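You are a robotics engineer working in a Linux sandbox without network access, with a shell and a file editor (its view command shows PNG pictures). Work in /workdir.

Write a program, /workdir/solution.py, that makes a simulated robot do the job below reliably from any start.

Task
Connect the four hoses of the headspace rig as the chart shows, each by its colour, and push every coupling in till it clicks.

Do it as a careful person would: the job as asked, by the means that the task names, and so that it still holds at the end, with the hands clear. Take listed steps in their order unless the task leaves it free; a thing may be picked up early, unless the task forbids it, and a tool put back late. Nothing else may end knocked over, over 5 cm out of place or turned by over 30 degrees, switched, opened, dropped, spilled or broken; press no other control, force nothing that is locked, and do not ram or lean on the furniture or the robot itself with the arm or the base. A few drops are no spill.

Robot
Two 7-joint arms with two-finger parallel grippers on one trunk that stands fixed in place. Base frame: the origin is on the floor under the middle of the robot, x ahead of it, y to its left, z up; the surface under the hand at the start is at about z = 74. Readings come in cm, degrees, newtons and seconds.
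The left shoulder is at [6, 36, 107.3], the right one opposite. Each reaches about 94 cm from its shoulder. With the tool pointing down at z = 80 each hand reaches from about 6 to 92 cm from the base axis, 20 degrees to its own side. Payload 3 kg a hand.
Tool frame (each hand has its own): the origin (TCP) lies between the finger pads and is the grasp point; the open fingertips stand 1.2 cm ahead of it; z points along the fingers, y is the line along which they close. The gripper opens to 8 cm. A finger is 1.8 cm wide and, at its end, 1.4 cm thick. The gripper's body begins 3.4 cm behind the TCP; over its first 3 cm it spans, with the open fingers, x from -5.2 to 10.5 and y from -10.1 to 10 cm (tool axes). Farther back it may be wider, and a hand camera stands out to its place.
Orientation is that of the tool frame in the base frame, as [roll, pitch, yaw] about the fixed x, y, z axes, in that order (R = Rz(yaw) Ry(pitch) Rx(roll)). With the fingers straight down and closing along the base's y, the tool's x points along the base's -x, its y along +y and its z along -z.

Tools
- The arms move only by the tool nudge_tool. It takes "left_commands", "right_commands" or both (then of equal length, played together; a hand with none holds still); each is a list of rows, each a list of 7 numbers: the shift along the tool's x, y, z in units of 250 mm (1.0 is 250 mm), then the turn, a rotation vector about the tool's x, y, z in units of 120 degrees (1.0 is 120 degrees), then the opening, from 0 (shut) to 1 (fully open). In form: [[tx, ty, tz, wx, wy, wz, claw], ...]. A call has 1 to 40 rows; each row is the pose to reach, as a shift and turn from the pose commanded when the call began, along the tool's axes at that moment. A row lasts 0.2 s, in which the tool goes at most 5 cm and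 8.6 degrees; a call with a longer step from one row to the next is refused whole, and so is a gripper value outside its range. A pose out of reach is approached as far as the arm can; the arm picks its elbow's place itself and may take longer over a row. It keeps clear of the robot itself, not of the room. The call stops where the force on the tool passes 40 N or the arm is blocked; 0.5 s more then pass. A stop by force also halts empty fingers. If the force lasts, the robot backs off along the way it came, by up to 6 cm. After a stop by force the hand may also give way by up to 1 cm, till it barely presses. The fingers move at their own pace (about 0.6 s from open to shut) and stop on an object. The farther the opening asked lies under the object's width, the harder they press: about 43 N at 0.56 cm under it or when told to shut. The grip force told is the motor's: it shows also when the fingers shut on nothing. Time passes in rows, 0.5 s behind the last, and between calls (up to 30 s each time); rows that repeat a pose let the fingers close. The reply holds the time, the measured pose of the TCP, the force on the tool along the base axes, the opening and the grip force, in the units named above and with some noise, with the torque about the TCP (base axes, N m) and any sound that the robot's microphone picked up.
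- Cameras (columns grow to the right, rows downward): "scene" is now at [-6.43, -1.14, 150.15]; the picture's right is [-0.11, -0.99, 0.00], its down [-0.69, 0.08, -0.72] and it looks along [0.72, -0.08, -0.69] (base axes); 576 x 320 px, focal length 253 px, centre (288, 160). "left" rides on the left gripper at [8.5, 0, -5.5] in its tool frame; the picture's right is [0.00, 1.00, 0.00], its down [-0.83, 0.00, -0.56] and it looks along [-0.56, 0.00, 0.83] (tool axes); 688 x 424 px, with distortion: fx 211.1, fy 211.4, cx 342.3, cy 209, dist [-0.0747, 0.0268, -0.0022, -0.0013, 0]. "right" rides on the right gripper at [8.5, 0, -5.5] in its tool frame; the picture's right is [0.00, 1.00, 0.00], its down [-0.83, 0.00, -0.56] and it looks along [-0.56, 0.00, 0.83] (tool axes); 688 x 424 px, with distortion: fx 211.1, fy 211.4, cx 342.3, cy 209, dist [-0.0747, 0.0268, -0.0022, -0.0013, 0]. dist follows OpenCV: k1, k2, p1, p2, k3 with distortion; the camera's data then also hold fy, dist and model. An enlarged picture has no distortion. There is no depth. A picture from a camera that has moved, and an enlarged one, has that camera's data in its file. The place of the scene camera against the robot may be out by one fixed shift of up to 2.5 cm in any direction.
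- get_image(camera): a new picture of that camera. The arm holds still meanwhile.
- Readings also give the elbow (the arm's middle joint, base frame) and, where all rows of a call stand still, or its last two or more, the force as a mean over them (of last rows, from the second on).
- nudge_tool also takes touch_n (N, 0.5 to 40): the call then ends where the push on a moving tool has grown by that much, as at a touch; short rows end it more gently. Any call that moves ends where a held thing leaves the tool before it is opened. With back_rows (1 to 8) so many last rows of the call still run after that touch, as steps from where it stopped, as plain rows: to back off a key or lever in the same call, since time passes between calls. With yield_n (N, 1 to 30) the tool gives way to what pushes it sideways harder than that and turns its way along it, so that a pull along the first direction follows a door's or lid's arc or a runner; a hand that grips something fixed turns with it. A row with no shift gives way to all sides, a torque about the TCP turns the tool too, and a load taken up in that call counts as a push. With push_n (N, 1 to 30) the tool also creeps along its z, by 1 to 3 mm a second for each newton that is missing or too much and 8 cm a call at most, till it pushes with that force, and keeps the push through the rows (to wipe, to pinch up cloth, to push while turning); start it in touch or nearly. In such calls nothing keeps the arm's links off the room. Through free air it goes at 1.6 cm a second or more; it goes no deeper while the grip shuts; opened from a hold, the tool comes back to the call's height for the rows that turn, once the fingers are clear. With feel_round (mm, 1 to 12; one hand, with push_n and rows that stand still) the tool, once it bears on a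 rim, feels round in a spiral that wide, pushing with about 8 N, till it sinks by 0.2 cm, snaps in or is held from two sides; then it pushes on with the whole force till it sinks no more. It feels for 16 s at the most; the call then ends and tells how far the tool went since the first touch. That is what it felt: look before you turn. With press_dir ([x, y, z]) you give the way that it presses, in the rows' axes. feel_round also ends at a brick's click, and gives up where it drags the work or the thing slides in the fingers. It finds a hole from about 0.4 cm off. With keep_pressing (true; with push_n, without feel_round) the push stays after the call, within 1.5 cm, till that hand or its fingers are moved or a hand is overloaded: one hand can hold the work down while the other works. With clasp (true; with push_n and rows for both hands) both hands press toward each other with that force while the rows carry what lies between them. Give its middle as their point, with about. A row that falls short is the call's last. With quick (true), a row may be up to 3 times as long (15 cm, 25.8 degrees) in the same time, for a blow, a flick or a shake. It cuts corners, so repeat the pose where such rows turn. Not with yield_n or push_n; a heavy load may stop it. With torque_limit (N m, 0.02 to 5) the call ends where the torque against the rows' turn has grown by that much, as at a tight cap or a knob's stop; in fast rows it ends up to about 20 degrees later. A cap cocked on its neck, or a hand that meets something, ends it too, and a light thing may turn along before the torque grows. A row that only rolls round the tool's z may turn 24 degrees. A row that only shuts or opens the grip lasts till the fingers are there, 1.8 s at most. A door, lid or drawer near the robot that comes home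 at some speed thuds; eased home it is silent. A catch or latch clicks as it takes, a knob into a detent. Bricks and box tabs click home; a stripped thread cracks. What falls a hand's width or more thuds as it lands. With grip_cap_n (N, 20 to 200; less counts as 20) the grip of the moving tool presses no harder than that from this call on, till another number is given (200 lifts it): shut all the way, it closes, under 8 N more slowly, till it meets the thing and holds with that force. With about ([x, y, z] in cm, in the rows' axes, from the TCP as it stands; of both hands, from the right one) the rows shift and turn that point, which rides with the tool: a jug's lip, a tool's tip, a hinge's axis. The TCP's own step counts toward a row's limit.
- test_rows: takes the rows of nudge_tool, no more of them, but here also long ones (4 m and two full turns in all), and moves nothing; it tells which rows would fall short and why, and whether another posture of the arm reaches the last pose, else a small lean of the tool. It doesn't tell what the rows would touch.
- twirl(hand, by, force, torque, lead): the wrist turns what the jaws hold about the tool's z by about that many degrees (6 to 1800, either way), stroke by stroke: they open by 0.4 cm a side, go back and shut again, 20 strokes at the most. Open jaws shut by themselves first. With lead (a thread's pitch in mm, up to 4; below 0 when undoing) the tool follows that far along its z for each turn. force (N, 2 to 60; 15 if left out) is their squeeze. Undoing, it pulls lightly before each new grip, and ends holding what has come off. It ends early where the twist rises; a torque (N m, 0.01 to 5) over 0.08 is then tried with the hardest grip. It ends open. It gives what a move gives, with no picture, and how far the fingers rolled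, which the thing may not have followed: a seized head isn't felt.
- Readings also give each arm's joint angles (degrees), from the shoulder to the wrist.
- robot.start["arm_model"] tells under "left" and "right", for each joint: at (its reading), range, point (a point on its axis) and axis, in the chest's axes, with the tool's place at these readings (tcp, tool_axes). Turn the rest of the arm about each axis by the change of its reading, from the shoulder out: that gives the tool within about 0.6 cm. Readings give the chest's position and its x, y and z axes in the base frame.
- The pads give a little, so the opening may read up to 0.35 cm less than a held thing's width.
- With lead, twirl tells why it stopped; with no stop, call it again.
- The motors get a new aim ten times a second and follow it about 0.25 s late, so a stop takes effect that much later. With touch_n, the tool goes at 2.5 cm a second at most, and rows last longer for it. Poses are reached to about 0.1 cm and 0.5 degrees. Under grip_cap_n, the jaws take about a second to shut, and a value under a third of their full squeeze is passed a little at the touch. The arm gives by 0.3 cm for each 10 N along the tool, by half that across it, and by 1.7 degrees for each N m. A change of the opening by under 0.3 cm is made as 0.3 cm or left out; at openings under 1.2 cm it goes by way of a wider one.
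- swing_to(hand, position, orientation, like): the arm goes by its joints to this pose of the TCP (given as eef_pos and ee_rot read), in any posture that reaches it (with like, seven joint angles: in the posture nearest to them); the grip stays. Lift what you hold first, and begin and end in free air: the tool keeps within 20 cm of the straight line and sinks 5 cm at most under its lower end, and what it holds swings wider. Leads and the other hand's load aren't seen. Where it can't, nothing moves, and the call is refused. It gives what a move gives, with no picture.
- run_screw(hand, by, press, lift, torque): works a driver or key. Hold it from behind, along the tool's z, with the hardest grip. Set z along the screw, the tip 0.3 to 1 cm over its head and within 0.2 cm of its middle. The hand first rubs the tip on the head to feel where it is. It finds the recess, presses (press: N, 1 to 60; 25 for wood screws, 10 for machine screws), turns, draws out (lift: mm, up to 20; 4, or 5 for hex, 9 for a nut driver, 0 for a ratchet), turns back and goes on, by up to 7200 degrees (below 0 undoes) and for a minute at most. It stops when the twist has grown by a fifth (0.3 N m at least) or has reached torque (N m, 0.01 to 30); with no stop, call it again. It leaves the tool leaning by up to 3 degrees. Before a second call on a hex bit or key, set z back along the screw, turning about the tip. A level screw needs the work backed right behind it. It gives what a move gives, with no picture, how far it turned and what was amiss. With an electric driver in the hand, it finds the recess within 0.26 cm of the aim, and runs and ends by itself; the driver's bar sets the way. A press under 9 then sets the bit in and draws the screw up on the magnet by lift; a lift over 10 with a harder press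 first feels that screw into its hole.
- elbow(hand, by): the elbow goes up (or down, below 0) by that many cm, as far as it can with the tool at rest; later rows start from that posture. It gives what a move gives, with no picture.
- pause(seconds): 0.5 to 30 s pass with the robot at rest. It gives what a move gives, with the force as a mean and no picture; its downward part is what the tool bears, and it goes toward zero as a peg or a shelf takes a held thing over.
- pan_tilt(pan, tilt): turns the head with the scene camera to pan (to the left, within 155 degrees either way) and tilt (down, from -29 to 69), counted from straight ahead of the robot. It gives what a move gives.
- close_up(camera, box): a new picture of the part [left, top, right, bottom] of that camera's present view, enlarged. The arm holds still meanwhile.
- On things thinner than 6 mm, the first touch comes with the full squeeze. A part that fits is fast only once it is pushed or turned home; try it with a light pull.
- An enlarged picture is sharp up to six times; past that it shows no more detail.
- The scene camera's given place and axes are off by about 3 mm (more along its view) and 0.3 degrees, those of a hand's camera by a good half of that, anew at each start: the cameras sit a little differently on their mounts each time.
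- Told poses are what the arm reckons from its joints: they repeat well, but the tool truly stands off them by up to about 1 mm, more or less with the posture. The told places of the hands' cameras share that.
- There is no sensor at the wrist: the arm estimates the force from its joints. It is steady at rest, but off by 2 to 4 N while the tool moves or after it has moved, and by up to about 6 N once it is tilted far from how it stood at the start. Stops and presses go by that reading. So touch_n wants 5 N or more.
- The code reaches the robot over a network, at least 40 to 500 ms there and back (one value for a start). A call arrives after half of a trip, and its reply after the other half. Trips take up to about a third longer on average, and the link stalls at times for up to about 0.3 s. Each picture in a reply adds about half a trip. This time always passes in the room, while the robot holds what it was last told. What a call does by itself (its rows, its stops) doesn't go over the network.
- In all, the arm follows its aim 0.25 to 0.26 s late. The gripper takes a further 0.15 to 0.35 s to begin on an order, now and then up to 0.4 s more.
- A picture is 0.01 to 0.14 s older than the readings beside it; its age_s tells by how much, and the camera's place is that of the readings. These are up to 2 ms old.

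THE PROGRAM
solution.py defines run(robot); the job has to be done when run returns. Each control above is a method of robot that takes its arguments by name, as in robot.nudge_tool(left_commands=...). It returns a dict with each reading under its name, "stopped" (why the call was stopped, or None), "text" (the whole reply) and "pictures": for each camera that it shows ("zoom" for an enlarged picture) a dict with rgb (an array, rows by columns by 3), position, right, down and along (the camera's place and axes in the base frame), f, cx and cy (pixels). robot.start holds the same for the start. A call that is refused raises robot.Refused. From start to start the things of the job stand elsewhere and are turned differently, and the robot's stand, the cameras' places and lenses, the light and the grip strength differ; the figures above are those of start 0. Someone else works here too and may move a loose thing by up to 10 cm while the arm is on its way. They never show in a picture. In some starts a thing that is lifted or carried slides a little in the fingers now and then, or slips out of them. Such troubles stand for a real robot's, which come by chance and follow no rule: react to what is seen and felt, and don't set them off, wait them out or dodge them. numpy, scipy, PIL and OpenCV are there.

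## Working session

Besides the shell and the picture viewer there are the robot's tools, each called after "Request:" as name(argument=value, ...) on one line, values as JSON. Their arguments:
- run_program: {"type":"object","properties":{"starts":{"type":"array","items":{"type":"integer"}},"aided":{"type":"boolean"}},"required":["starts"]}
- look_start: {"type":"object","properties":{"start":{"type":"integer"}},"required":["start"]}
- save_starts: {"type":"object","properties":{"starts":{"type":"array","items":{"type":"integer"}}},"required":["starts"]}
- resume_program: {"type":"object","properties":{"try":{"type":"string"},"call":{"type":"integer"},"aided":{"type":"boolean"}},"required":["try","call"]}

Start 0 reads:
t: 0.0
left_eef_pos: [51.06, 13.91, 110.04]
left_ee_rot: [-180.0, 0.1, 179.9]
left_wrist_force: [0.0, 0.0, 0.0]
left_ft_torque: [0.0, 0.0, 0.0]
left_width: 8.0
left_gripper_force: 0.1
left_joint angles: [20.4, -9.1, 5.4, 124.6, 0.9, 64.4, 25.3]
left_elbow: [8.58, 34.19, 139.8]
right_eef_pos: [58.49, -34.81, 114.9]
right_ee_rot: [179.9, 0.0, -180.0]
right_wrist_force: [0.0, 0.0, 0.0]
right_ft_torque: [0.0, 0.0, 0.0]
right_width: 8.0
right_gripper_force: 0.1
right_joint angles: [1.4, -6.5, -0.1, 114.5, 0.0, 72.0, 1.3]
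right_elbow: [10.59, -35.9, 139.59]
chest position: [0.01, -0.02, 107.31]
chest axes: [[1.0, -0.0002, 0.0], [0.0002, 1.0, 0.0], [0.0, 0.0, 1.0]]
head pan, tilt: [-6.5, 43.8]
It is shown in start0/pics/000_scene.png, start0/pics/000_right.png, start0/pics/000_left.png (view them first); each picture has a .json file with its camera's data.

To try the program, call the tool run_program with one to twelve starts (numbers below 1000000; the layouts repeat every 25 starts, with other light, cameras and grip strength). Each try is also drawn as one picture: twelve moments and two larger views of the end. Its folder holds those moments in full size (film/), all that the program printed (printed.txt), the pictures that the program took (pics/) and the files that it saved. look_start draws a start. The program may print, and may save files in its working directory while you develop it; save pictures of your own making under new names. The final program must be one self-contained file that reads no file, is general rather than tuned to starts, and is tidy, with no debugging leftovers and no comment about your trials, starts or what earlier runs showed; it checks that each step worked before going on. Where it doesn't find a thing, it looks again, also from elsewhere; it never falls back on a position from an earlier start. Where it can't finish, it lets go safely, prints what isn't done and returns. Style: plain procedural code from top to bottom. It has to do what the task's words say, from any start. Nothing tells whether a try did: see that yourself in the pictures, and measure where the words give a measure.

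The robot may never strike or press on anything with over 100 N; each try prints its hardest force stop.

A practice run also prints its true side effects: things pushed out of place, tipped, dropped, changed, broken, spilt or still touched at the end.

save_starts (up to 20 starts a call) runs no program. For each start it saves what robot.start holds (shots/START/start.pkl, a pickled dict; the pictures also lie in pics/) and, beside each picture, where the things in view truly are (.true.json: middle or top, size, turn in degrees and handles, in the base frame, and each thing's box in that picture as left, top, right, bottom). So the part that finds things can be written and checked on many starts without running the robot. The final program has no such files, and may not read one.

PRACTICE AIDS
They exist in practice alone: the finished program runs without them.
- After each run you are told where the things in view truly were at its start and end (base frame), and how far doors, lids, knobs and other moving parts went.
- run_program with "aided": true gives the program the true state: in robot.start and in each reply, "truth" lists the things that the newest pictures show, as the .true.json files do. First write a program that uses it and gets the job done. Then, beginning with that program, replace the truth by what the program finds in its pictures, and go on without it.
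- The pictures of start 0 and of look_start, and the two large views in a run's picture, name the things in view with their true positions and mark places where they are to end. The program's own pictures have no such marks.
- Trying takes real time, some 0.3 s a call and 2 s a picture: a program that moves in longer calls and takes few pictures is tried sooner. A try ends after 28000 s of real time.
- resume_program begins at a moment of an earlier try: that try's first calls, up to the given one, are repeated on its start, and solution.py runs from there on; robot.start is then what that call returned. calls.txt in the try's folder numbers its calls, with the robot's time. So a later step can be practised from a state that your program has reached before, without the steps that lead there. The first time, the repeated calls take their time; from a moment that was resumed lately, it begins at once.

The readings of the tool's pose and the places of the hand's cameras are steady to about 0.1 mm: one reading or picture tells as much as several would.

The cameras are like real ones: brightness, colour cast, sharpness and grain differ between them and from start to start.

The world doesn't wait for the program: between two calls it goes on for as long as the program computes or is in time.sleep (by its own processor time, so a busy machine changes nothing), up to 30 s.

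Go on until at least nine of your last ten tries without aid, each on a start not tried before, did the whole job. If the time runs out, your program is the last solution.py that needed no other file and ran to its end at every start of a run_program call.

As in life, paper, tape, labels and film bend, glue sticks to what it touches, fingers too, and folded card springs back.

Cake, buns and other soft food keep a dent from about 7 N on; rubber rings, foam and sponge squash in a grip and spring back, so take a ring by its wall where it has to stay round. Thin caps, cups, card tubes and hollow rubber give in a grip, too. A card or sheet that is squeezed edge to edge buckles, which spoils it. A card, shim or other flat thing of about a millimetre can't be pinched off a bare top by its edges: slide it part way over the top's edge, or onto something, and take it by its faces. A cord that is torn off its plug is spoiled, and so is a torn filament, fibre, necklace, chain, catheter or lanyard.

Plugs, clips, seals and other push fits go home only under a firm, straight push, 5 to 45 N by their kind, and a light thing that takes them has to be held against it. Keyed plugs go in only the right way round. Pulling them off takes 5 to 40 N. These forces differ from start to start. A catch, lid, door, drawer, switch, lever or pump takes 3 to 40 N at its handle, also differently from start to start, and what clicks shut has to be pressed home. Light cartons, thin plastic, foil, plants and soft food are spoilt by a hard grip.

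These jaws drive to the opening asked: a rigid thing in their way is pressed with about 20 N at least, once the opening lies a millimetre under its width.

```bash
cd /workdir; ls -laR . | head -50; cat start0/pics/*.json; nproc; free -g; python3 -V; pip list 2>/dev/null | head -50
```

```text
.:
total 16
drwxr-xr-x  4 agent agent 4096 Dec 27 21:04 .
drwxr-xr-x 22 root  root  4096 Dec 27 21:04 ..
drwxr-xr-x  2 agent agent 4096 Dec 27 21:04 pics
drwxr-xr-x  3 agent agent 4096 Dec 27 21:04 start0

./pics:
total 8
drwxr-xr-x 2 agent agent 4096 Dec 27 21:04 .
drwxr-xr-x 4 agent agent 4096 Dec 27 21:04 ..

./start0:
total 12
drwxr-xr-x 3 agent agent 4096 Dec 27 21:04 .
drwxr-xr-x 4 agent agent 4096 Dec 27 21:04 ..
drwxr-xr-x 2 agent agent 4096 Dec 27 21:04 pics

./start0/pics:
total 1136
drwxr-xr-x 2 agent agent   4096 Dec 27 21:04 .
drwxr-xr-x 3 agent agent   4096 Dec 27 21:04 ..
-rw-r--r-- 1 agent agent    271 Jan  1  1970 000_left.json
-rw-r--r-- 1 agent agent 406508 Jan  1  1970 000_left.png
-rw-r--r-- 1 agent agent    275 Jan  1  1970 000_right.json
-rw-r--r-- 1 agent agent 421109 Jan  1  1970 000_right.png
-rw-r--r-- 1 agent agent    196 Jan  1  1970 000_scene.json
-rw-r--r-- 1 agent agent 309048 Jan  1  1970 000_scene.png
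{"position": [42.5, 14.0, 115.49], "right": [0.0032, 1.0, -0.0005], "down": [0.826, -0.0023, 0.5636], "along": [0.5636, -0.0023, -0.826], "f": 211.1, "cx": 342.3, "cy": 209.0, "fy": 211.4, "dist": [-0.0747, 0.0268, -0.0022, -0.0013, 0], "model": "radial", "age_s": 0.095}{"position": [49.94, -34.79, 120.38], "right": [0.0016, 1.0, 0.0002], "down": [0.8272, -0.0015, 0.5619], "along": [0.5619, -0.0007, -0.8272], "f": 211.1, "cx": 342.3, "cy": 209.0, "fy": 211.4, "dist": [-0.0747, 0.0268, -0.0022, -0.0013, 0], "model": "radial", "age_s": 0.086}{"position": [-6.43, -1.14, 150.15], "right": [-0.1142, -0.9935, 0.0], "down": [-0.6875, 0.079, -0.7218], "along": [0.7171, -0.0824, -0.6921], "f": 253.4, "cx": 288.0, "cy": 160.0, "age_s": 0.097}2
               total        used        free      shared  buff/cache   available
Mem:               3           0           3           0           0           3
Swap:              0           0           0
Python 3.13.15
```

View /workdir/start0/pics/000_scene.png

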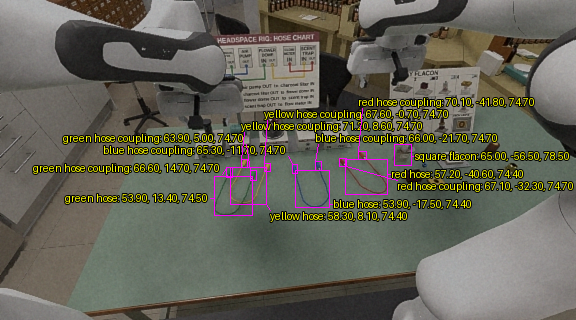

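View /workdir/start0/pics/000_right.png

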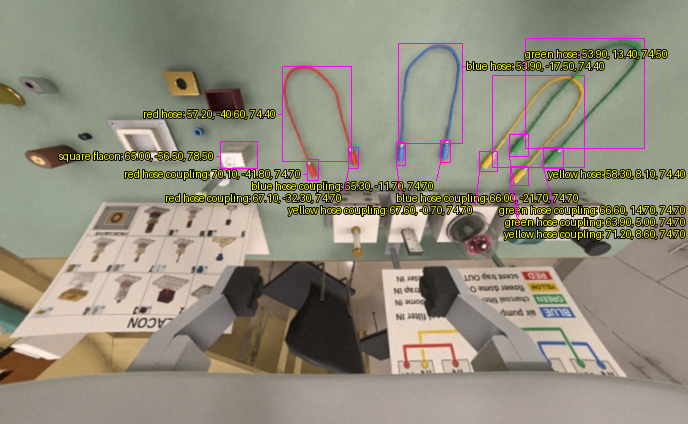

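View /workdir/start0/pics/000_left.png

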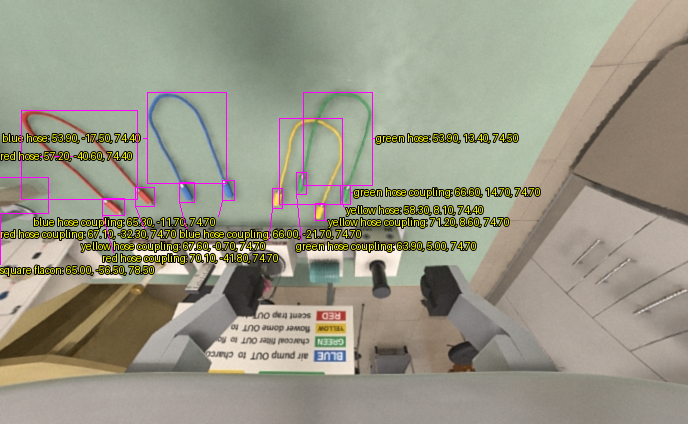

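Request:
save_starts(starts=[0,1,2,3,4,5,6,7,8,9,10,11,12])

```text
shots/0: start.pkl, pics/000_scene.true.json, pics/000_right.true.json, pics/000_left.true.json
shots/1: start.pkl, pics/000_scene.true.json, pics/000_right.true.json, pics/000_left.true.json
shots/2: start.pkl, pics/000_scene.true.json, pics/000_right.true.json, pics/000_left.true.json
shots/3: start.pkl, pics/000_scene.true.json, pics/000_right.true.json, pics/000_left.true.json
shots/4: start.pkl, pics/000_scene.true.json, pics/000_right.true.json, pics/000_left.true.json
shots/5: start.pkl, pics/000_scene.true.json, pics/000_right.true.json, pics/000_left.true.json
shots/6: start.pkl, pics/000_scene.true.json, pics/000_right.true.json, pics/000_left.true.json
shots/7: start.pkl, pics/000_scene.true.json, pics/000_right.true.json, pics/000_left.true.json
shots/8: start.pkl, pics/000_scene.true.json, pics/000_right.true.json, pics/000_left.true.json
shots/9: start.pkl, pics/000_scene.true.json, pics/000_right.true.json, pics/000_left.true.json
shots/10: start.pkl, pics/000_scene.true.json, pics/000_right.true.json, pics/000_left.true.json
shots/11: start.pkl, pics/000_scene.true.json, pics/000_right.true.json, pics/000_left.true.json
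shots/12: start.pkl, pics/000_scene.true.json, pics/000_right.true.json, pics/000_left.true.json
```

Request:
look_start(start=1)

```text
t: 0.0
left_eef_pos: [59.13, 23.14, 112.6]
left_ee_rot: [180.0, 0.0, 179.9]
left_wrist_force: [0.0, 0.0, 0.0]
left_ft_torque: [0.0, 0.0, 0.0]
left_width: 7.99
left_gripper_force: 0.2
left_joint angles: [8.7, -2.2, 4.9, 113.0, 0.2, 69.2, 13.4]
left_elbow: [12.8, 34.31, 139.2]
right_eef_pos: [48.26, -25.42, 110.96]
right_ee_rot: [180.0, 0.0, 180.0]
right_wrist_force: [0.0, 0.0, 0.0]
right_ft_torque: [0.0, 0.0, 0.0]
right_width: 7.99
right_gripper_force: 0.0
right_joint angles: [6.0, -21.3, 7.3, 135.1, 2.9, 66.1, 11.7]
right_elbow: [2.1, -35.39, 139.69]
chest position: [0.01, 0.01, 107.31]
chest axes: [[1.0, -0.0002, 0.0], [0.0002, 1.0, 0.0], [0.0, 0.0, 1.0]]
head pan, tilt: [-8.4, 44.7]
pictures: runs/002_start1/pics/000_scene.png, runs/002_start1/pics/000_right.png, runs/002_start1/pics/000_left.png
```

```bash
cd /workdir; ls shots/0 shots/0/pics; cat shots/0/pics/000_right.true.json; echo; python3 -c "
import pickle
s=pickle.load(open('shots/0/start.pkl','rb'))
for k,v in s.items():
    if k=='pictures':
        for c,p in v.items(): print(c,{a:(b if a!='rgb' else b.shape) for a,b in p.items()})
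    else: print(k,v)
"
```

```text
shots/0:
pics
start.pkl

shots/0/pics:
000_left.json
000_left.png
000_left.true.json
000_right.json
000_right.png
000_right.true.json
000_scene.json
000_scene.png
000_scene.true.json
{"time_s": 0.0, "things": [{"name": "blue hose", "centre": [53.9, -17.5, 74.4], "corners": [[63.7, -21.8, 74.7], [62.9, -11.9, 74.7], [47.2, -14.5, 74.2], [48.9, -21.7, 74.2]], "top_z": 74.7, "box": [398, 43, 462, 143]}, {"name": "blue hose coupling", "centre": [65.3, -11.7, 74.7], "size": [1.5, 1.5, 5.2], "yaw": -86.0, "tilt": 90, "foot_top_z": [74.0, 75.5], "box": [440, 140, 450, 162]}, {"name": "blue hose coupling", "centre": [66.0, -21.7, 74.7], "size": [1.5, 1.5, 5.2], "yaw": -86.0, "tilt": 90, "foot_top_z": [74.0, 75.5], "box": [396, 142, 405, 165]}, {"name": "green hose", "centre": [53.9, 13.4, 74.5], "corners": [[64.3, 15.3, 74.7], [49.1, 18.9, 74.3], [47.0, 12.0, 74.7], [61.6, 5.8, 74.7]], "top_z": 74.8, "box": [525, 38, 644, 148]}, {"name": "green hose coupling", "centre": [66.6, 14.7, 74.7], "size": [1.5, 1.5, 5.2], "yaw": -107.0, "tilt": 90, "foot_top_z": [74.0, 75.5], "box": [543, 147, 563, 168]}, {"name": "green hose coupling", "centre": [63.9, 5.0, 74.7], "size": [1.5, 1.5, 5.2], "yaw": -109.0, "tilt": 90, "foot_top_z": [74.0, 75.5], "box": [509, 134, 528, 156]}, {"name": "yellow hose", "centre": [58.3, 8.1, 74.4], "corners": [[69.0, 9.4, 74.7], [54.2, 13.5, 74.2], [51.2, 6.6, 74.2], [65.4, 0.1, 74.7]], "top_z": 74.7, "box": [492, 75, 584, 167]}, {"name": "yellow hose coupling", "centre": [71.2, 8.6, 74.7], "size": [1.5, 1.5, 5.2], "yaw": -111.0, "tilt": 90, "foot_top_z": [74.0, 75.5], "box": [510, 166, 528, 185]}, {"name": "yellow hose coupling", "centre": [67.6, -0.7, 74.7], "size": [1.5, 1.5, 5.2], "yaw": -111.0, "tilt": 90, "foot_top_z":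 [74.0, 75.5], "box": [479, 151, 497, 171]}, {"name": "red hose", "centre": [57.2, -40.6, 74.4], "corners": [[67.8, -42.5, 74.7], [64.8, -33.0, 74.7], [50.5, -39.4, 74.2], [51.1, -45.1, 74.2]], "top_z": 74.7, "box": [282, 66, 351, 161]}, {"name": "red hose coupling", "centre": [67.1, -32.3, 74.7], "size": [1.5, 1.5, 5.2], "yaw": -73.0, "tilt": 90, "foot_top_z": [74.0, 75.5], "box": [348, 147, 358, 168]}, {"name": "red hose coupling", "centre": [70.1, -41.8, 74.7], "size": [1.5, 1.5, 5.2], "yaw": -73.0, "tilt": 90, "foot_top_z": [74.0, 75.5], "box": [307, 159, 318, 180]}, {"name": "square flacon", "centre": [65.0, -56.5, 78.5], "size": [4.8, 3.2, 9.0], "yaw": -90.0, "tilt": 0, "foot_top_z": [74.0, 83.0], "box": [220, 141, 257, 168]}]}
stopped None
text t: 0.0
left_eef_pos: [51.06, 13.91, 110.04]
left_ee_rot: [-180.0, 0.1, 179.9]
left_wrist_force: [0.0, 0.0, 0.0]
left_ft_torque: [0.0, 0.0, 0.0]
left_width: 8.0
left_gripper_force: 0.1
left_joint angles: [20.4, -9.1, 5.4, 124.6, 0.9, 64.4, 25.3]
left_elbow: [8.58, 34.19, 139.8]
right_eef_pos: [58.49, -34.81, 114.9]
right_ee_rot: [179.9, 0.0, -180.0]
right_wrist_force: [0.0, 0.0, 0.0]
right_ft_torque: [0.0, 0.0, 0.0]
right_width: 8.0
right_gripper_force: 0.1
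right_joint angles: [1.4, -6.5, -0.1, 114.5, 0.0, 72.0, 1.3]
right_elbow: [10.59, -35.9, 139.59]
chest position: [0.01, -0.02, 107.31]
chest axes: [[1.0, -0.0002, 0.0], [0.0002, 1.0, 0.0], [0.0, 0.0, 1.0]]
head pan, tilt: [-6.5, 43.8]
t 0.0
left_eef_pos [51.06, 13.91, 110.04]
left_ee_rot [-180.0, 0.1, 179.9]
left_wrist_force [0.0, 0.0, 0.0]
left_ft_torque [0.0, 0.0, 0.0]
left_width 8.0
left_gripper_force 0.1
left_joint angles [20.4, -9.1, 5.4, 124.6, 0.9, 64.4, 25.3]
left_elbow [8.58, 34.19, 139.8]
right_eef_pos [58.49, -34.81, 114.9]
right_ee_rot [179.9, 0.0, -180.0]
right_wrist_force [0.0, 0.0, 0.0]
right_ft_torque [0.0, 0.0, 0.0]
right_width 8.0
right_gripper_force 0.1
right_joint angles [1.4, -6.5, -0.1, 114.5, 0.0, 72.0, 1.3]
right_elbow [10.59, -35.9, 139.59]
chest position [0.01, -0.02, 107.31]
chest axes [[1.0, -0.0002, 0.0], [0.0002, 1.0, 0.0], [0.0, 0.0, 1.0]]
head pan, tilt [-6.5, 43.8]
scene {'position': array([ -6.43,  -1.14, 150.15]), 'right': array([-0.1142, -0.9935,  0.    ]), 'down': array([-0.6875,  0.079 , -0.7218]), 'along': array([ 0.7171, -0.0824, -0.6921]), 'f': 253.4, 'cx': 288.0, 'cy': 160.0, 'age_s': 0.097, 'rgb': (320, 576, 3)}
right {'position': array([ 49.94, -34.79, 120.38]), 'right': array([1.6e-03, 1.0e+00, 2.0e-04]), 'down': array([ 0.8272, -0.0015,  0.5619]), 'along': array([ 5.619e-01, -7.000e-04, -8.272e-01]), 'f': 211.1, 'cx': 342.3, 'cy': 209.0, 'fy': 211.4, 'dist': array([-0.0747,  0.0268, -0.0022, -0.0013,  0.    ]), 'model': 'radial', 'age_s': 0.086, 'rgb': (424, 688, 3)}
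left {'position': array([ 42.5 ,  14.  , 115.49]), 'right': array([ 3.2e-03,  1.0e+00, -5.0e-04]), 'down': array([ 0.826 , -0.0023,  0.5636]), 'along': array([ 0.5636, -0.0023, -0.826 ]), 'f': 211.1, 'cx': 342.3, 'cy': 209.0, 'fy': 211.4, 'dist': array([-0.0747,  0.0268, -0.0022, -0.0013,  0.    ]), 'model': 'radial', 'age_s': 0.095, 'rgb': (424, 688, 3)}
arm_model {'left': {'at': [20.42, -9.15, 5.44, 124.6, 0.87, 64.43, 25.33], 'range': [[-164.0, 164.0], [-99.0, 99.0], [-164.0, 164.0], [6.0, 174.0], [-164.0, 164.0], [-33.0, 179.0], [-209.0, 119.0]], 'point': [[6.0, 36.0, 0.0], [6.0, 36.0, 0.0], [1.29, 37.75, 31.2], [8.62, 34.19, 32.5], [43.08, 17.68, 23.43], [43.08, 17.68, 23.43], [51.05, 13.91, 12.74]], 'axis': [[0.0, 0.0, -1.0], [0.3489, 0.9372, 0.0], [0.149, -0.0555, -0.9873], [0.4351, 0.9003, 0.0151], [-0.8155, 0.387, 0.4303], [0.4292, 0.9032, 0.0013], [-0.0019, -0.0006, 1.0]], 'slides': [False, False, False, False, False, False, False], 'tcp': [51.07, 13.92, 2.74], 'tool_axes': [[-1.0, 0.0016, -0.0019], [0.0016, 1.0, 0.0006], [0.0019, 0.0006, -1.0]]}, 'right': {'at': [1.44, -6.46, -0.13, 114.48, 0.04, 71.99, 1.32], 'range': [[-164.0, 164.0], [-99.0, 99.0], [-164.0, 164.0], [6.0, 174.0], [-164.0, 164.0], [-33.0, 179.0], [-209.0, 119.0]], 'point': [[6.0, -36.0, 0.0], [6.0, -36.0, 0.0], [2.45, -36.09, 31.4], [10.64, -35.9, 32.33], [49.7, -35.01, 28.29], [49.7, -35.01, 28.29], [58.5, -34.8, 17.59]], 'axis': [[0.0, 0.0, 1.0], [-0.0251, 0.9997, 0.0], [-0.1124, -0.0028, 0.9937], [-0.0228, 0.9997, 0.0003], [0.9507, 0.0218, -0.3093], [-0.0226, 0.9997, 0.0009], [-0.0002, 0.0009, -1.0]], 'slides': [False, False, False, False, False, False, False], 'tcp': [58.49, -34.79, 7.59], 'tool_axes': [[-1.0, 0.0004, 0.0002], [0.0004, 1.0, 0.0009], [-0.0002, 0.0009, -1.0]]}}
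```

```bash
cd /workdir; mkdir -p tmp; python3 -c "
from PIL import Image
ims=[Image.open(f'shots/{i}/pics/000_scene.png') for i in range(12)]
W,H=ims[0].size
M=Image.new('RGB',(W*3,H*4))
for i,im in enumerate(ims): M.paste(im,((i%3)*W,(i//3)*H))
M.save('tmp/m.png')
"
```

```text
(no output)
```

View /workdir/tmp/m.png

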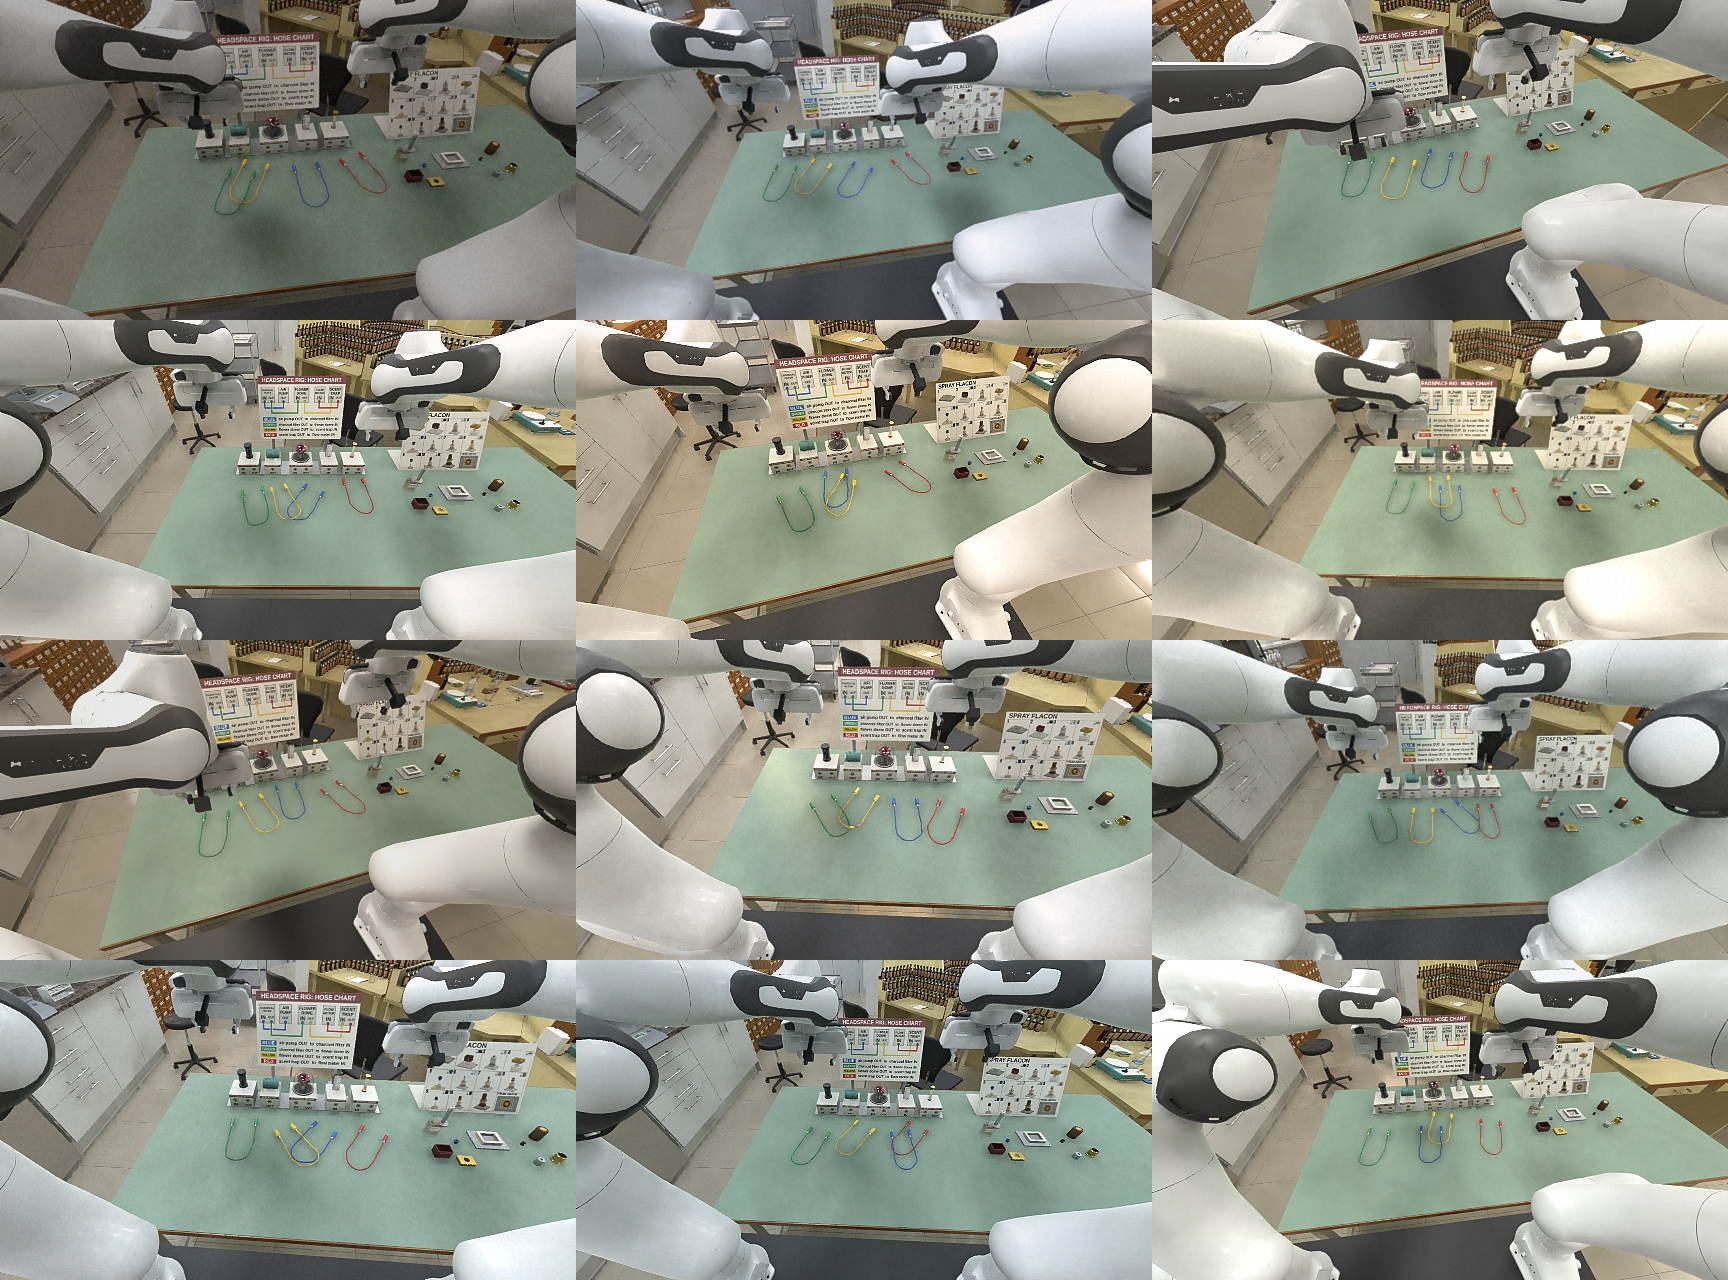

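```bash
cd /workdir; cat > lib0.py <<'EOF'
import numpy as np, cv2, time
from scipy.spatial.transform import Rotation as Rot
from PIL import Image

S={}
def note(r):
    for k,v in r.items():
        if k not in('pictures',): S[k]=v
    return r
def pose(h):
    return np.array(S[h+'_eef_pos'],float), Rot.from_euler('xyz',S[h+'_ee_rot'],degrees=True).as_matrix()
def rows_to(h,p,R,claw,step=4.0,astep=7.5,hold=0):
    p0,R0=pose(h)
    d=R0.T@(np.array(p)-p0); w=Rot.from_matrix(R0.T@R).as_rotvec(degrees=True)
    n=int(max(1,np.ceil(np.linalg.norm(d)/step),np.ceil(np.linalg.norm(w)/astep)))
    rows=[list(d*i/n/25)+list(w*i/n/120)+[claw] for i in range(1,n+1)]
    return rows+[rows[-1]]*hold
def go(robot,h,p,R,claw,step=4.0,astep=7.5,hold=0,**kw):
    r=robot.nudge_tool(**{h+'_commands':rows_to(h,p,R,claw,step,astep,hold)},**kw)
    note(r); return r
def frame(yaw,tilt):
    # tool x away from robot side; tilt: fingers lean toward the heading
    return (Rot.from_euler('z',yaw,degrees=True)*Rot.from_euler('y',-tilt,degrees=True)).as_matrix()@np.diag([-1.,1,-1])
EOF
cat lib0.py > solution.py; cat >> solution.py <<'EOF'
def run(robot):
    note(robot.start)
    r=go(robot,'left',[50,35,110],frame(0,0),1)
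    print(r['text']); print(r['pictures'].keys())
    r=robot.get_image(camera='scene')
    print(r['text'])
    robot.close_up(camera='scene',box=[200,25,330,115])
    robot.close_up(camera='scene',box=[190,110,280,170])
    robot.close_up(camera='scene',box=[265,110,355,170])
    for y,z,x,t in [(-20,86,66,30),(-8,82,70,45),(-8,84,68,0)]:
        r=go(robot,'right',[x,y,z+4],frame(0,t),1)
        print(r['text'])
        robot.get_image(camera='right')
        robot.close_up(camera='right',box=[200,40,490,260])
EOF
```

```text
(no output)
```

Request:
run_program(starts=[0], aided=true)

```text
start 0: the program ran to its end; ended at 9 s after 14 calls; force stops 0; side effects: none; picture: runs/003_start0/film.png
truly, at the start (base frame, cm): blue hose middle [53.9, -17.5, 74.4]; blue hose coupling middle [65.3, -11.7, 74.7], turned -86.0 degrees; blue hose coupling middle [66.0, -21.7, 74.7], turned -86.0 degrees; green hose middle [53.9, 13.4, 74.5]; green hose coupling middle [66.6, 14.7, 74.7], turned -107.0 degrees; green hose coupling middle [63.9, 5.0, 74.7], turned -109.0 degrees; yellow hose middle [58.3, 8.1, 74.4]; yellow hose coupling middle [71.2, 8.6, 74.7], turned -111.0 degrees; yellow hose coupling middle [67.6, -0.7, 74.7], turned -111.0 degrees; red hose middle [57.2, -40.6, 74.4]; red hose coupling middle [67.1, -32.3, 74.7], turned -73.0 degrees; red hose coupling middle [70.1, -41.8, 74.7], turned -73.0 degrees; square flacon middle [65.0, -56.5, 78.5], turned -90.0 degrees
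truly, at the end (base frame, cm): blue hose middle [53.9, -17.5, 74.4]; blue hose coupling middle [65.3, -11.7, 74.7], turned -86.0 degrees; blue hose coupling middle [66.0, -21.7, 74.7], turned -86.0 degrees; green hose middle [53.9, 13.4, 74.5]; green hose coupling middle [66.6, 14.7, 74.7], turned -107.0 degrees; green hose coupling middle [63.9, 5.0, 74.7], turned -109.0 degrees; yellow hose middle [58.3, 8.1, 74.4]; yellow hose coupling middle [71.2, 8.6, 74.7], turned -111.0 degrees; yellow hose coupling middle [67.6, -0.7, 74.7], turned -111.0 degrees; red hose middle [57.2, -40.6, 74.4]; red hose coupling middle [67.1, -32.3, 74.7], turned -73.0 degrees; red hose coupling middle [70.1, -41.8, 74.7], turned -73.0 degrees
 -0.04, 107.31]
chest axes: [[1.0, 0.0001, -0.0001], [-0.0001, 1.0, 0.0002], [0.0001, -0.0002, 1.0]]
head pan, tilt: [-6.5, 43.8]
dict_keys([])
taken
t: 4.5
left_eef_pos: [50.0, 35.04, 109.99]
left_ee_rot: [179.9, 0.1, 179.9]
left_wrist_force: [-0.9, -1.1, 0.1]
left_ft_torque: [0.17, -0.27, -0.06]
left_width: 8.0
left_gripper_force: 0.1
left_joint angles: [10.1, -20.2, -8.1, 135.5, -3.2, 64.4, 3.8]
left_elbow: [3.0, 37.71, 139.81]
right_eef_pos: [66.03, -20.01, 90.0]
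right_ee_rot: [-179.8, 30.0, 180.0]
right_wrist_force: [-0.5, 0.3, 0.4]
right_ft_torque: [-0.17, -0.1, 0.11]
right_width: 8.0
right_gripper_force: 0.1
right_joint angles: [24.3, 21.5, -13.7, 127.9, -40.5, 2.5, 52.9]
right_elbow: [24.19, -29.89, 133.79]
right joints allow a turn about the tool's z of: [150.0, -280.0]
chest position: [0.02, 0.0, 107.31]
chest axes: [[1.0, 0.0002, -0.0001], [-0.0002, 1.0, -0.0001], [0.0001, 0.0001, 1.0]]
head pan, tilt: [-6.5, 43.8]
t: 6.3
left_eef_pos: [49.96, 35.07, 110.02]
left_ee_rot: [179.9, 0.1, 179.9]
left_wrist_force: [0.1, -0.5, 0.6]
left_ft_torque: [-0.01, -0.06, -0.01]
left_width: 8.0
left_gripper_force: 0.1
left_joint angles: [10.1, -20.2, -8.1, 135.5, -3.2, 64.4, 3.8]
left_elbow: [3.0, 37.71, 139.81]
right_eef_pos: [69.94, -7.87, 86.01]
right_ee_rot: [179.9, 45.1, 180.0]
right_wrist_force: [0.3, -1.9, -2.9]
right_ft_torque: [0.07, -0.22, 0.27]
right_width: 8.0
right_gripper_force: 0.1
right_joint angles: [64.7, 49.5, -49.1, 113.3, -38.2, -12.7, 80.6]
right_elbow: [23.4, -13.81, 123.7]
right joints allow a turn about the tool's z of: [240.0, -330.0]
chest position: [0.01, -0.01, 107.31]
chest axes: [[1.0, 0.0002, 0.0], [-0.0002, 1.0, -0.0001], [0.0, 0.0001, 1.0]]
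head pan, tilt: [-6.5, 43.8]
t: 8.6
left_eef_pos: [50.0, 35.0, 110.02]
left_ee_rot: [179.9, 0.1, 179.9]
left_wrist_force: [-0.9, -1.6, -0.9]
left_ft_torque: [0.24, -0.1, -0.03]
left_width: 8.0
left_gripper_force: 0.1
left_joint angles: [10.1, -20.2, -8.0, 135.5, -3.2, 64.4, 3.8]
left_elbow: [3.0, 37.71, 139.81]
right_eef_pos: [67.98, -8.11, 88.02]
right_ee_rot: [180.0, -0.1, 179.9]
right_wrist_force: [0.6, -0.7, -1.9]
right_ft_torque: [-0.03, 0.05, 0.02]
right_width: 8.0
right_gripper_force: 0.1
right_joint angles: [12.3, 36.4, 13.8, 96.2, -10.8, 48.7, 30.7]
right_elbow: [30.2, -28.69, 128.0]
right joints allow a turn about the tool's z of: [120.0, -260.0]
chest position: [0.02, -0.02, 107.31]
chest axes: [[1.0, 0.0, -0.0001], [0.0, 1.0, 0.0], [0.0001, 0.0, 1.0]]
head pan, tilt: [-6.5, 43.8]
```

```bash
cd /workdir; ls -la runs/003_start0 runs/003_start0/pics; cat runs/003_start0/calls.txt; cat runs/003_start0/pics/*zoom*.json | head -c 1500
```

```text
runs/003_start0:
total 1188
drwxr-xr-x 4 agent agent    4096 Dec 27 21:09 .
drwxr-xr-x 4 agent agent    4096 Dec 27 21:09 ..
-rw-r--r-- 1 agent agent     255 Jan  1  1970 calls.txt
drwxr-xr-x 2 agent agent    4096 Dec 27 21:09 film
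-rw-r--r-- 1 agent agent 1184215 Jan  1  1970 film.png
drwxr-xr-x 2 agent agent    4096 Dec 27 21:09 pics
-rw-r--r-- 1 agent agent    3156 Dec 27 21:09 printed.txt
-rw-r--r-- 1 agent agent    1638 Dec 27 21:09 solution.py

runs/003_start0/pics:
total 4740
drwxr-xr-x 2 agent agent   4096 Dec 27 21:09 .
drwxr-xr-x 4 agent agent   4096 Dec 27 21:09 ..
-rw-r--r-- 1 agent agent    271 Jan  1  1970 000_left.json
-rw-r--r-- 1 agent agent 403107 Jan  1  1970 000_left.png
-rw-r--r-- 1 agent agent    275 Jan  1  1970 000_right.json
-rw-r--r-- 1 agent agent 417679 Jan  1  1970 000_right.png
-rw-r--r-- 1 agent agent    196 Jan  1  1970 000_scene.json
-rw-r--r-- 1 agent agent 305486 Jan  1  1970 000_scene.png
-rw-r--r-- 1 agent agent    197 Jan  1  1970 002_scene.json
-rw-r--r-- 1 agent agent 306273 Jan  1  1970 002_scene.png
-rw-r--r-- 1 agent agent    199 Jan  1  1970 003_zoom.json
-rw-r--r-- 1 agent agent 308690 Jan  1  1970 003_zoom.png
-rw-r--r-- 1 agent agent    202 Jan  1  1970 004_zoom.json
-rw-r--r-- 1 agent agent 292693 Jan  1  1970 004_zoom.png
-rw-r--r-- 1 agent agent    197 Jan  1  1970 005_zoom.json
-rw-r--r-- 1 agent agent 293927 Jan  1  1970 005_zoom.png
-rw-r--r-- 1 agent agent    271 Jan  1  1970 007_right.json
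-rw-r--r-- 1 agent agent 429654 Jan  1  1970 007_right.png
-rw-r--r-- 1 agent agent    192 Jan  1  1970 008_zoom.json
-rw-r--r-- 1 agent agent 393448 Jan  1  1970 008_zoom.png
-rw-r--r-- 1 agent agent    273 Jan  1  1970 010_right.json
-rw-r--r-- 1 agent agent 418785 Jan  1  1970 010_right.png
-rw-r--r-- 1 agent agent    191 Jan  1  1970 011_zoom.json
-rw-r--r-- 1 agent agent 390495 Jan  1  1970 011_zoom.png
-rw-r--r-- 1 agent agent    273 Jan  1  1970 014_right.json
-rw-r--r-- 1 agent agent 417541 Jan  1  1970 014_right.png
-rw-r--r-- 1 agent agent    193 Jan  1  1970 015_zoom.json
-rw-r--r-- 1 agent agent 389207 Jan  1  1970 015_zoom.png
1 1.8 s nudge_tool
2 1.9 s get_image
3 2.0 s close_up
4 2.0 s close_up
5 2.2 s close_up
6 4.5 s nudge_tool
7 4.6 s get_image
8 4.7 s close_up
9 6.3 s nudge_tool
10 6.4 s get_image
11 6.5 s close_up
12 8.6 s nudge_tool
13 8.7 s get_image
14 8.8 s close_up
{"position": [-6.44, -1.12, 150.15], "right": [-0.1139, -0.9935, 0.0001], "down": [-0.6875, 0.0787, -0.7219], "along": [0.7172, -0.0823, -0.692], "f": 900.9, "cx": 369.8, "cy": 480.0, "age_s": 0.092}{"position": [-6.43, -1.15, 150.15], "right": [-0.1139, -0.9935, -0.0001], "down": [-0.6876, 0.0789, -0.7218], "along": [0.7171, -0.0822, -0.6921], "f": 1351.3, "cx": 570.7, "cy": 266.7, "age_s": 0.082}{"position": [-6.43, -1.14, 150.15], "right": [-0.114, -0.9935, 0.0], "down": [-0.6876, 0.0789, -0.7218], "along": [0.7171, -0.0823, -0.6921], "f": 1351.3, "cx": 170.7, "cy": 266.7, "age_s": 0.092}{"position": [55.87, -20.05, 90.52], "right": [0.0038, 1.0, -0.0041], "down": [0.435, 0.0021, 0.9004], "along": [0.9004, -0.0052, -0.435], "f": 385.6, "cx": 337.4, "cy": 323.2, "age_s": 0.101}{"position": [59.98, -7.92, 83.85], "right": [0.0006, 1.0, -0.0001], "down": [0.1854, -0.0, 0.9826], "along":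 [0.9826, -0.0006, -0.1854], "f": 385.6, "cx": 337.4, "cy": 323.2, "age_s": 0.096}{"position": [59.42, -8.11, 93.52], "right": [0.0014, 1.0, 0.0007], "down": [0.8273, -0.0015, 0.5619], "along": [0.5619, -0.0001, -0.8273], "f": 385.6, "cx": 337.4, "cy": 323.2, "age_s": 0.098}
```

```bash
cd /workdir; cat > mont.py <<'EOF'
import sys
from PIL import Image
out=sys.argv[1]; nc=int(sys.argv[2]); fs=sys.argv[3:]
ims=[Image.open(f).convert('RGB') for f in fs]
W=max(i.size[0] for i in ims);H=max(i.size[1] for i in ims)
nr=(len(ims)+nc-1)//nc
M=Image.new('RGB',(W*nc,H*nr))
for i,im in enumerate(ims): M.paste(im,((i%nc)*W,(i//nc)*H))
M.save(out)
EOF
P=runs/003_start0/pics; python3 mont.py tmp/m.png 2 $P/003_zoom.png $P/004_zoom.png $P/005_zoom.png $P/007_right.png $P/008_zoom.png $P/010_right.png $P/011_zoom.png $P/015_zoom.png
```

```text
(no output)
```

View /workdir/tmp/m.png

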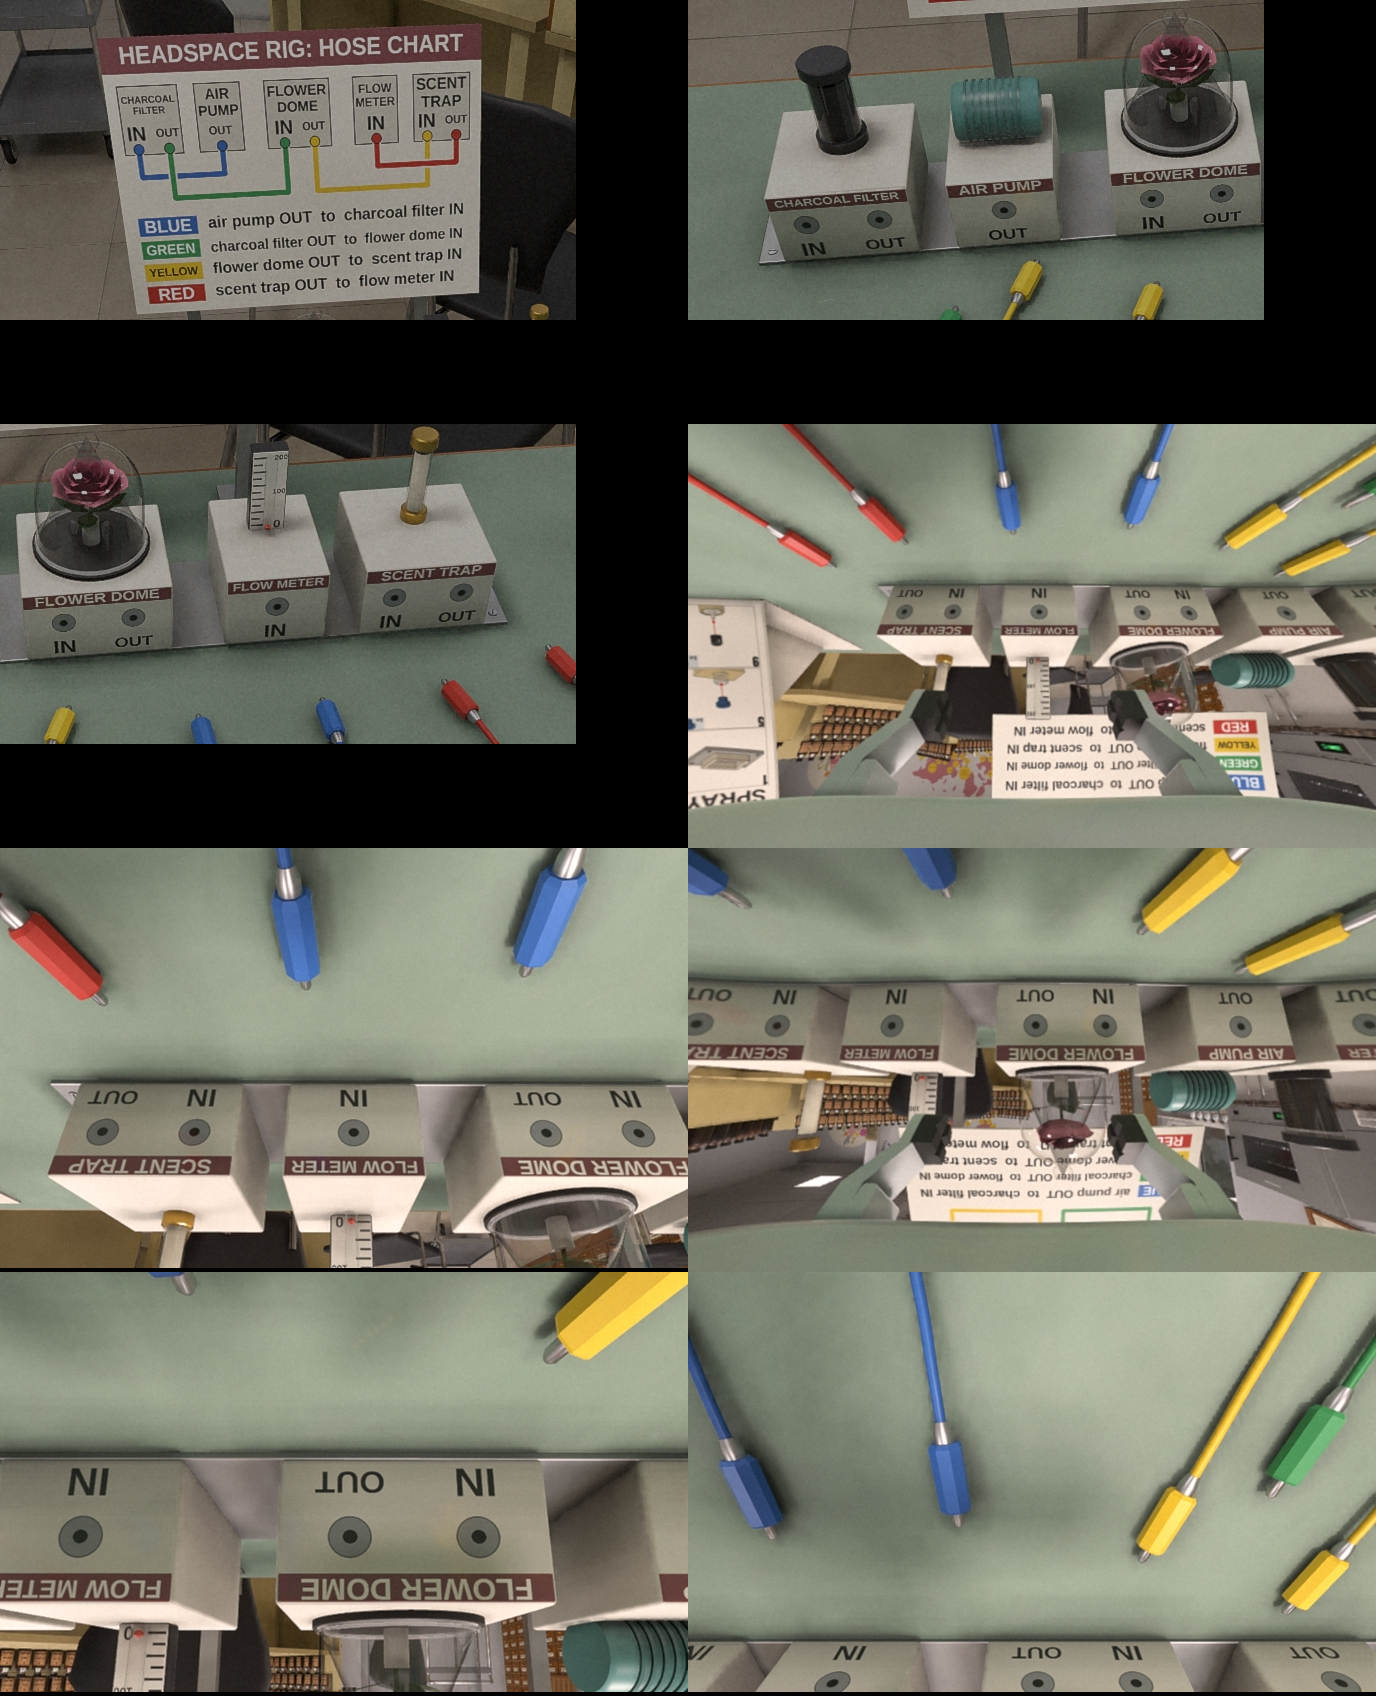

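```bash
cd /workdir; cat > cam.py <<'EOF'
import json, numpy as np, cv2
from PIL import Image
def load(path):
    c=json.load(open(path.replace('.png','.json')))
    for k in('position','right','down','along'): c[k]=np.array(c[k],float)
    c['rgb']=np.array(Image.open(path).convert('RGB'))
    return c
def ray(c,uv):
    uv=np.array(uv,float).reshape(-1,2)
    K=np.array([[c['f'],0,c['cx']],[0,c.get('fy',c['f']),c['cy']],[0,0,1]])
    if c.get('dist') is not None:
        n=cv2.undistortPointsIter(uv[:,None],K,np.array(c['dist'],float),None,None,(3,30,1e-8))[:,0] if hasattr(cv2,'undistortPointsIter') else cv2.undistortPoints(uv[:,None],K,np.array(c['dist'],float))[:,0]
    else: n=(uv-[c['cx'],c['cy']])/[K[0,0],K[1,1]]
    d=n[:,:1]*c['right']+n[:,1:]*c['down']+c['along']
    return d/np.linalg.norm(d,axis=1,keepdims=True)
def tri(obs):
    A=np.zeros((3,3));b=np.zeros(3)
    for c,uv in obs:
        d=ray(c,uv)[0];M=np.eye(3)-np.outer(d,d);A+=M;b+=M@c['position']
    p=np.linalg.solve(A,b)
    return p,[round(float(np.linalg.norm(np.cross(p-c['position'],ray(c,uv)[0]))),3) for c,uv in obs]
def onplane(c,uv,p0,n):
    d=ray(c,uv);t=((np.array(p0)-c['position'])@n)/(d@np.array(n,float));return c['position']+d*t[:,None]
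EOF
python3 -c "
import cv2,scipy,numpy;print(cv2.__version__,scipy.__version__,numpy.__version__)
from cam import *
np.set_printoptions(precision=2,suppress=True)
P='runs/003_start0/pics/'
a=load(P+'008_zoom.png');b=load(P+'011_zoom.png');c=load(P+'015_zoom.png');s1=load(P+'004_zoom.png');s2=load(P+'005_zoom.png')
print('flowIN',tri([(a,(353,284)),(b,(80,264)),(c,(143,412)),(s2,(277,182))]))
print('domeOUT',tri([(a,(546,285)),(b,(349,264)),(c,(349,412)),(s2,(133,193))]))
print('domeIN',tri([(a,(638,285)),(b,(478,264)),(c,(446,412)),(s2,(63,199))]))
p=tri([(a,(546,285)),(b,(349,264)),(c,(349,412))])[0]
n=np.array([1.,0,0])
print(onplane(b,[(349,264),(328,264),(371,264),(342,264),(357,264),(275,330),(556,330),(285,188),(545,188),(275,303),(80,264)],p,n))
print(onplane(a,[(102,284),(194,284),(353,284),(546,285),(638,285)],p,n))
print(onplane(s1,[(118,225),(191,219),(316,210),(463,199),(533,193)],p,n))
print(onplane(s2,[(63,199),(133,193),(277,182),(394,173),(461,168)],p,n))
# dome base
print('domebase',onplane(s2,[(90,156),(33,118),(150,118),(90,85),(19,161),(172,153),(16,96),(160,82)],[0,0,81.3],np.array([0,0,1.])))
print('coupling',onplane(c,[(257,152),(260,172),(269,243),(271,255)],[0,0,74.75],np.array([0,0,1.])))
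"

```

```text
4.12.0 1.16.1 2.3.5
flowIN (array([ 76.38, -19.35,  78.14]), [0.241, 0.074, 0.273, 0.545])
domeOUT (array([76.32, -7.46, 78.19]), [0.192, 0.103, 0.254, 0.532])
domeIN (array([76.28, -1.82, 78.2 ]), [0.168, 0.133, 0.225, 0.485])
[[ 76.03  -7.42  78.19]
 [ 76.03  -8.34  78.19]
 [ 76.03  -6.46  78.19]
 [ 76.03  -7.73  78.19]
 [ 76.03  -7.08  78.19]
 [ 76.03 -10.56  81.11]
 [ 76.03   1.29  81.11]
 [ 76.03 -10.31  74.58]
 [ 76.03   1.48  74.58]
 [ 76.03 -10.6   79.94]
 [ 76.03 -19.16  78.19]]
[[ 76.03 -34.59  78.15]
 [ 76.03 -28.95  78.14]
 [ 76.03 -19.23  78.12]
 [ 76.03  -7.49  78.17]
 [ 76.03  -1.91  78.16]]
[[76.03 25.21 79.02]
 [76.03 19.55 79.08]
 [76.03  9.78 79.04]
 [76.03 -1.91 79.04]
 [76.03 -7.55 79.12]]
[[ 76.03  -1.91  79.04]
 [ 76.03  -7.55  79.12]
 [ 76.03 -19.29  79.15]
 [ 76.03 -28.99  79.18]
 [ 76.03 -34.61  79.18]]
domebase [[ 78.44  -4.34  81.3 ]
 [ 83.96   0.01  81.3 ]
 [ 82.85  -9.65  81.3 ]
 [ 88.03  -5.03  81.3 ]
 [ 78.46   1.36  81.3 ]
 [ 78.07 -10.94  81.3 ]
 [ 87.18   1.32  81.3 ]
 [ 87.78 -11.03  81.3 ]]
coupling [[ 62.81 -11.73  74.75]
 [ 63.67 -11.7   74.75]
 [ 67.16 -11.63  74.75]
 [ 67.83 -11.59  74.75]]
```

View /workdir/runs/003_start0/film.png

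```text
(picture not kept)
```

```bash
cd /workdir; cat lib0.py > solution.py; cat >> solution.py <<'EOF'
def run(robot):
    note(robot.start)
    r=go(robot,'right',[60,-25,92],frame(0,0),0.2)
    r=go(robot,'left',[58,15,104],frame(-90,45),1)
    print(r['text'])
    robot.get_image(camera='left')
    robot.close_up(camera='left',box=[244,120,444,280])
    robot.get_image(camera='right')
    r=go(robot,'left',[79,38,100],frame(-90,30),1)
    print(r['text'])
    robot.get_image(camera='left')
    robot.close_up(camera='left',box=[244,80,444,280])
EOF
```

```text
(no output)
```

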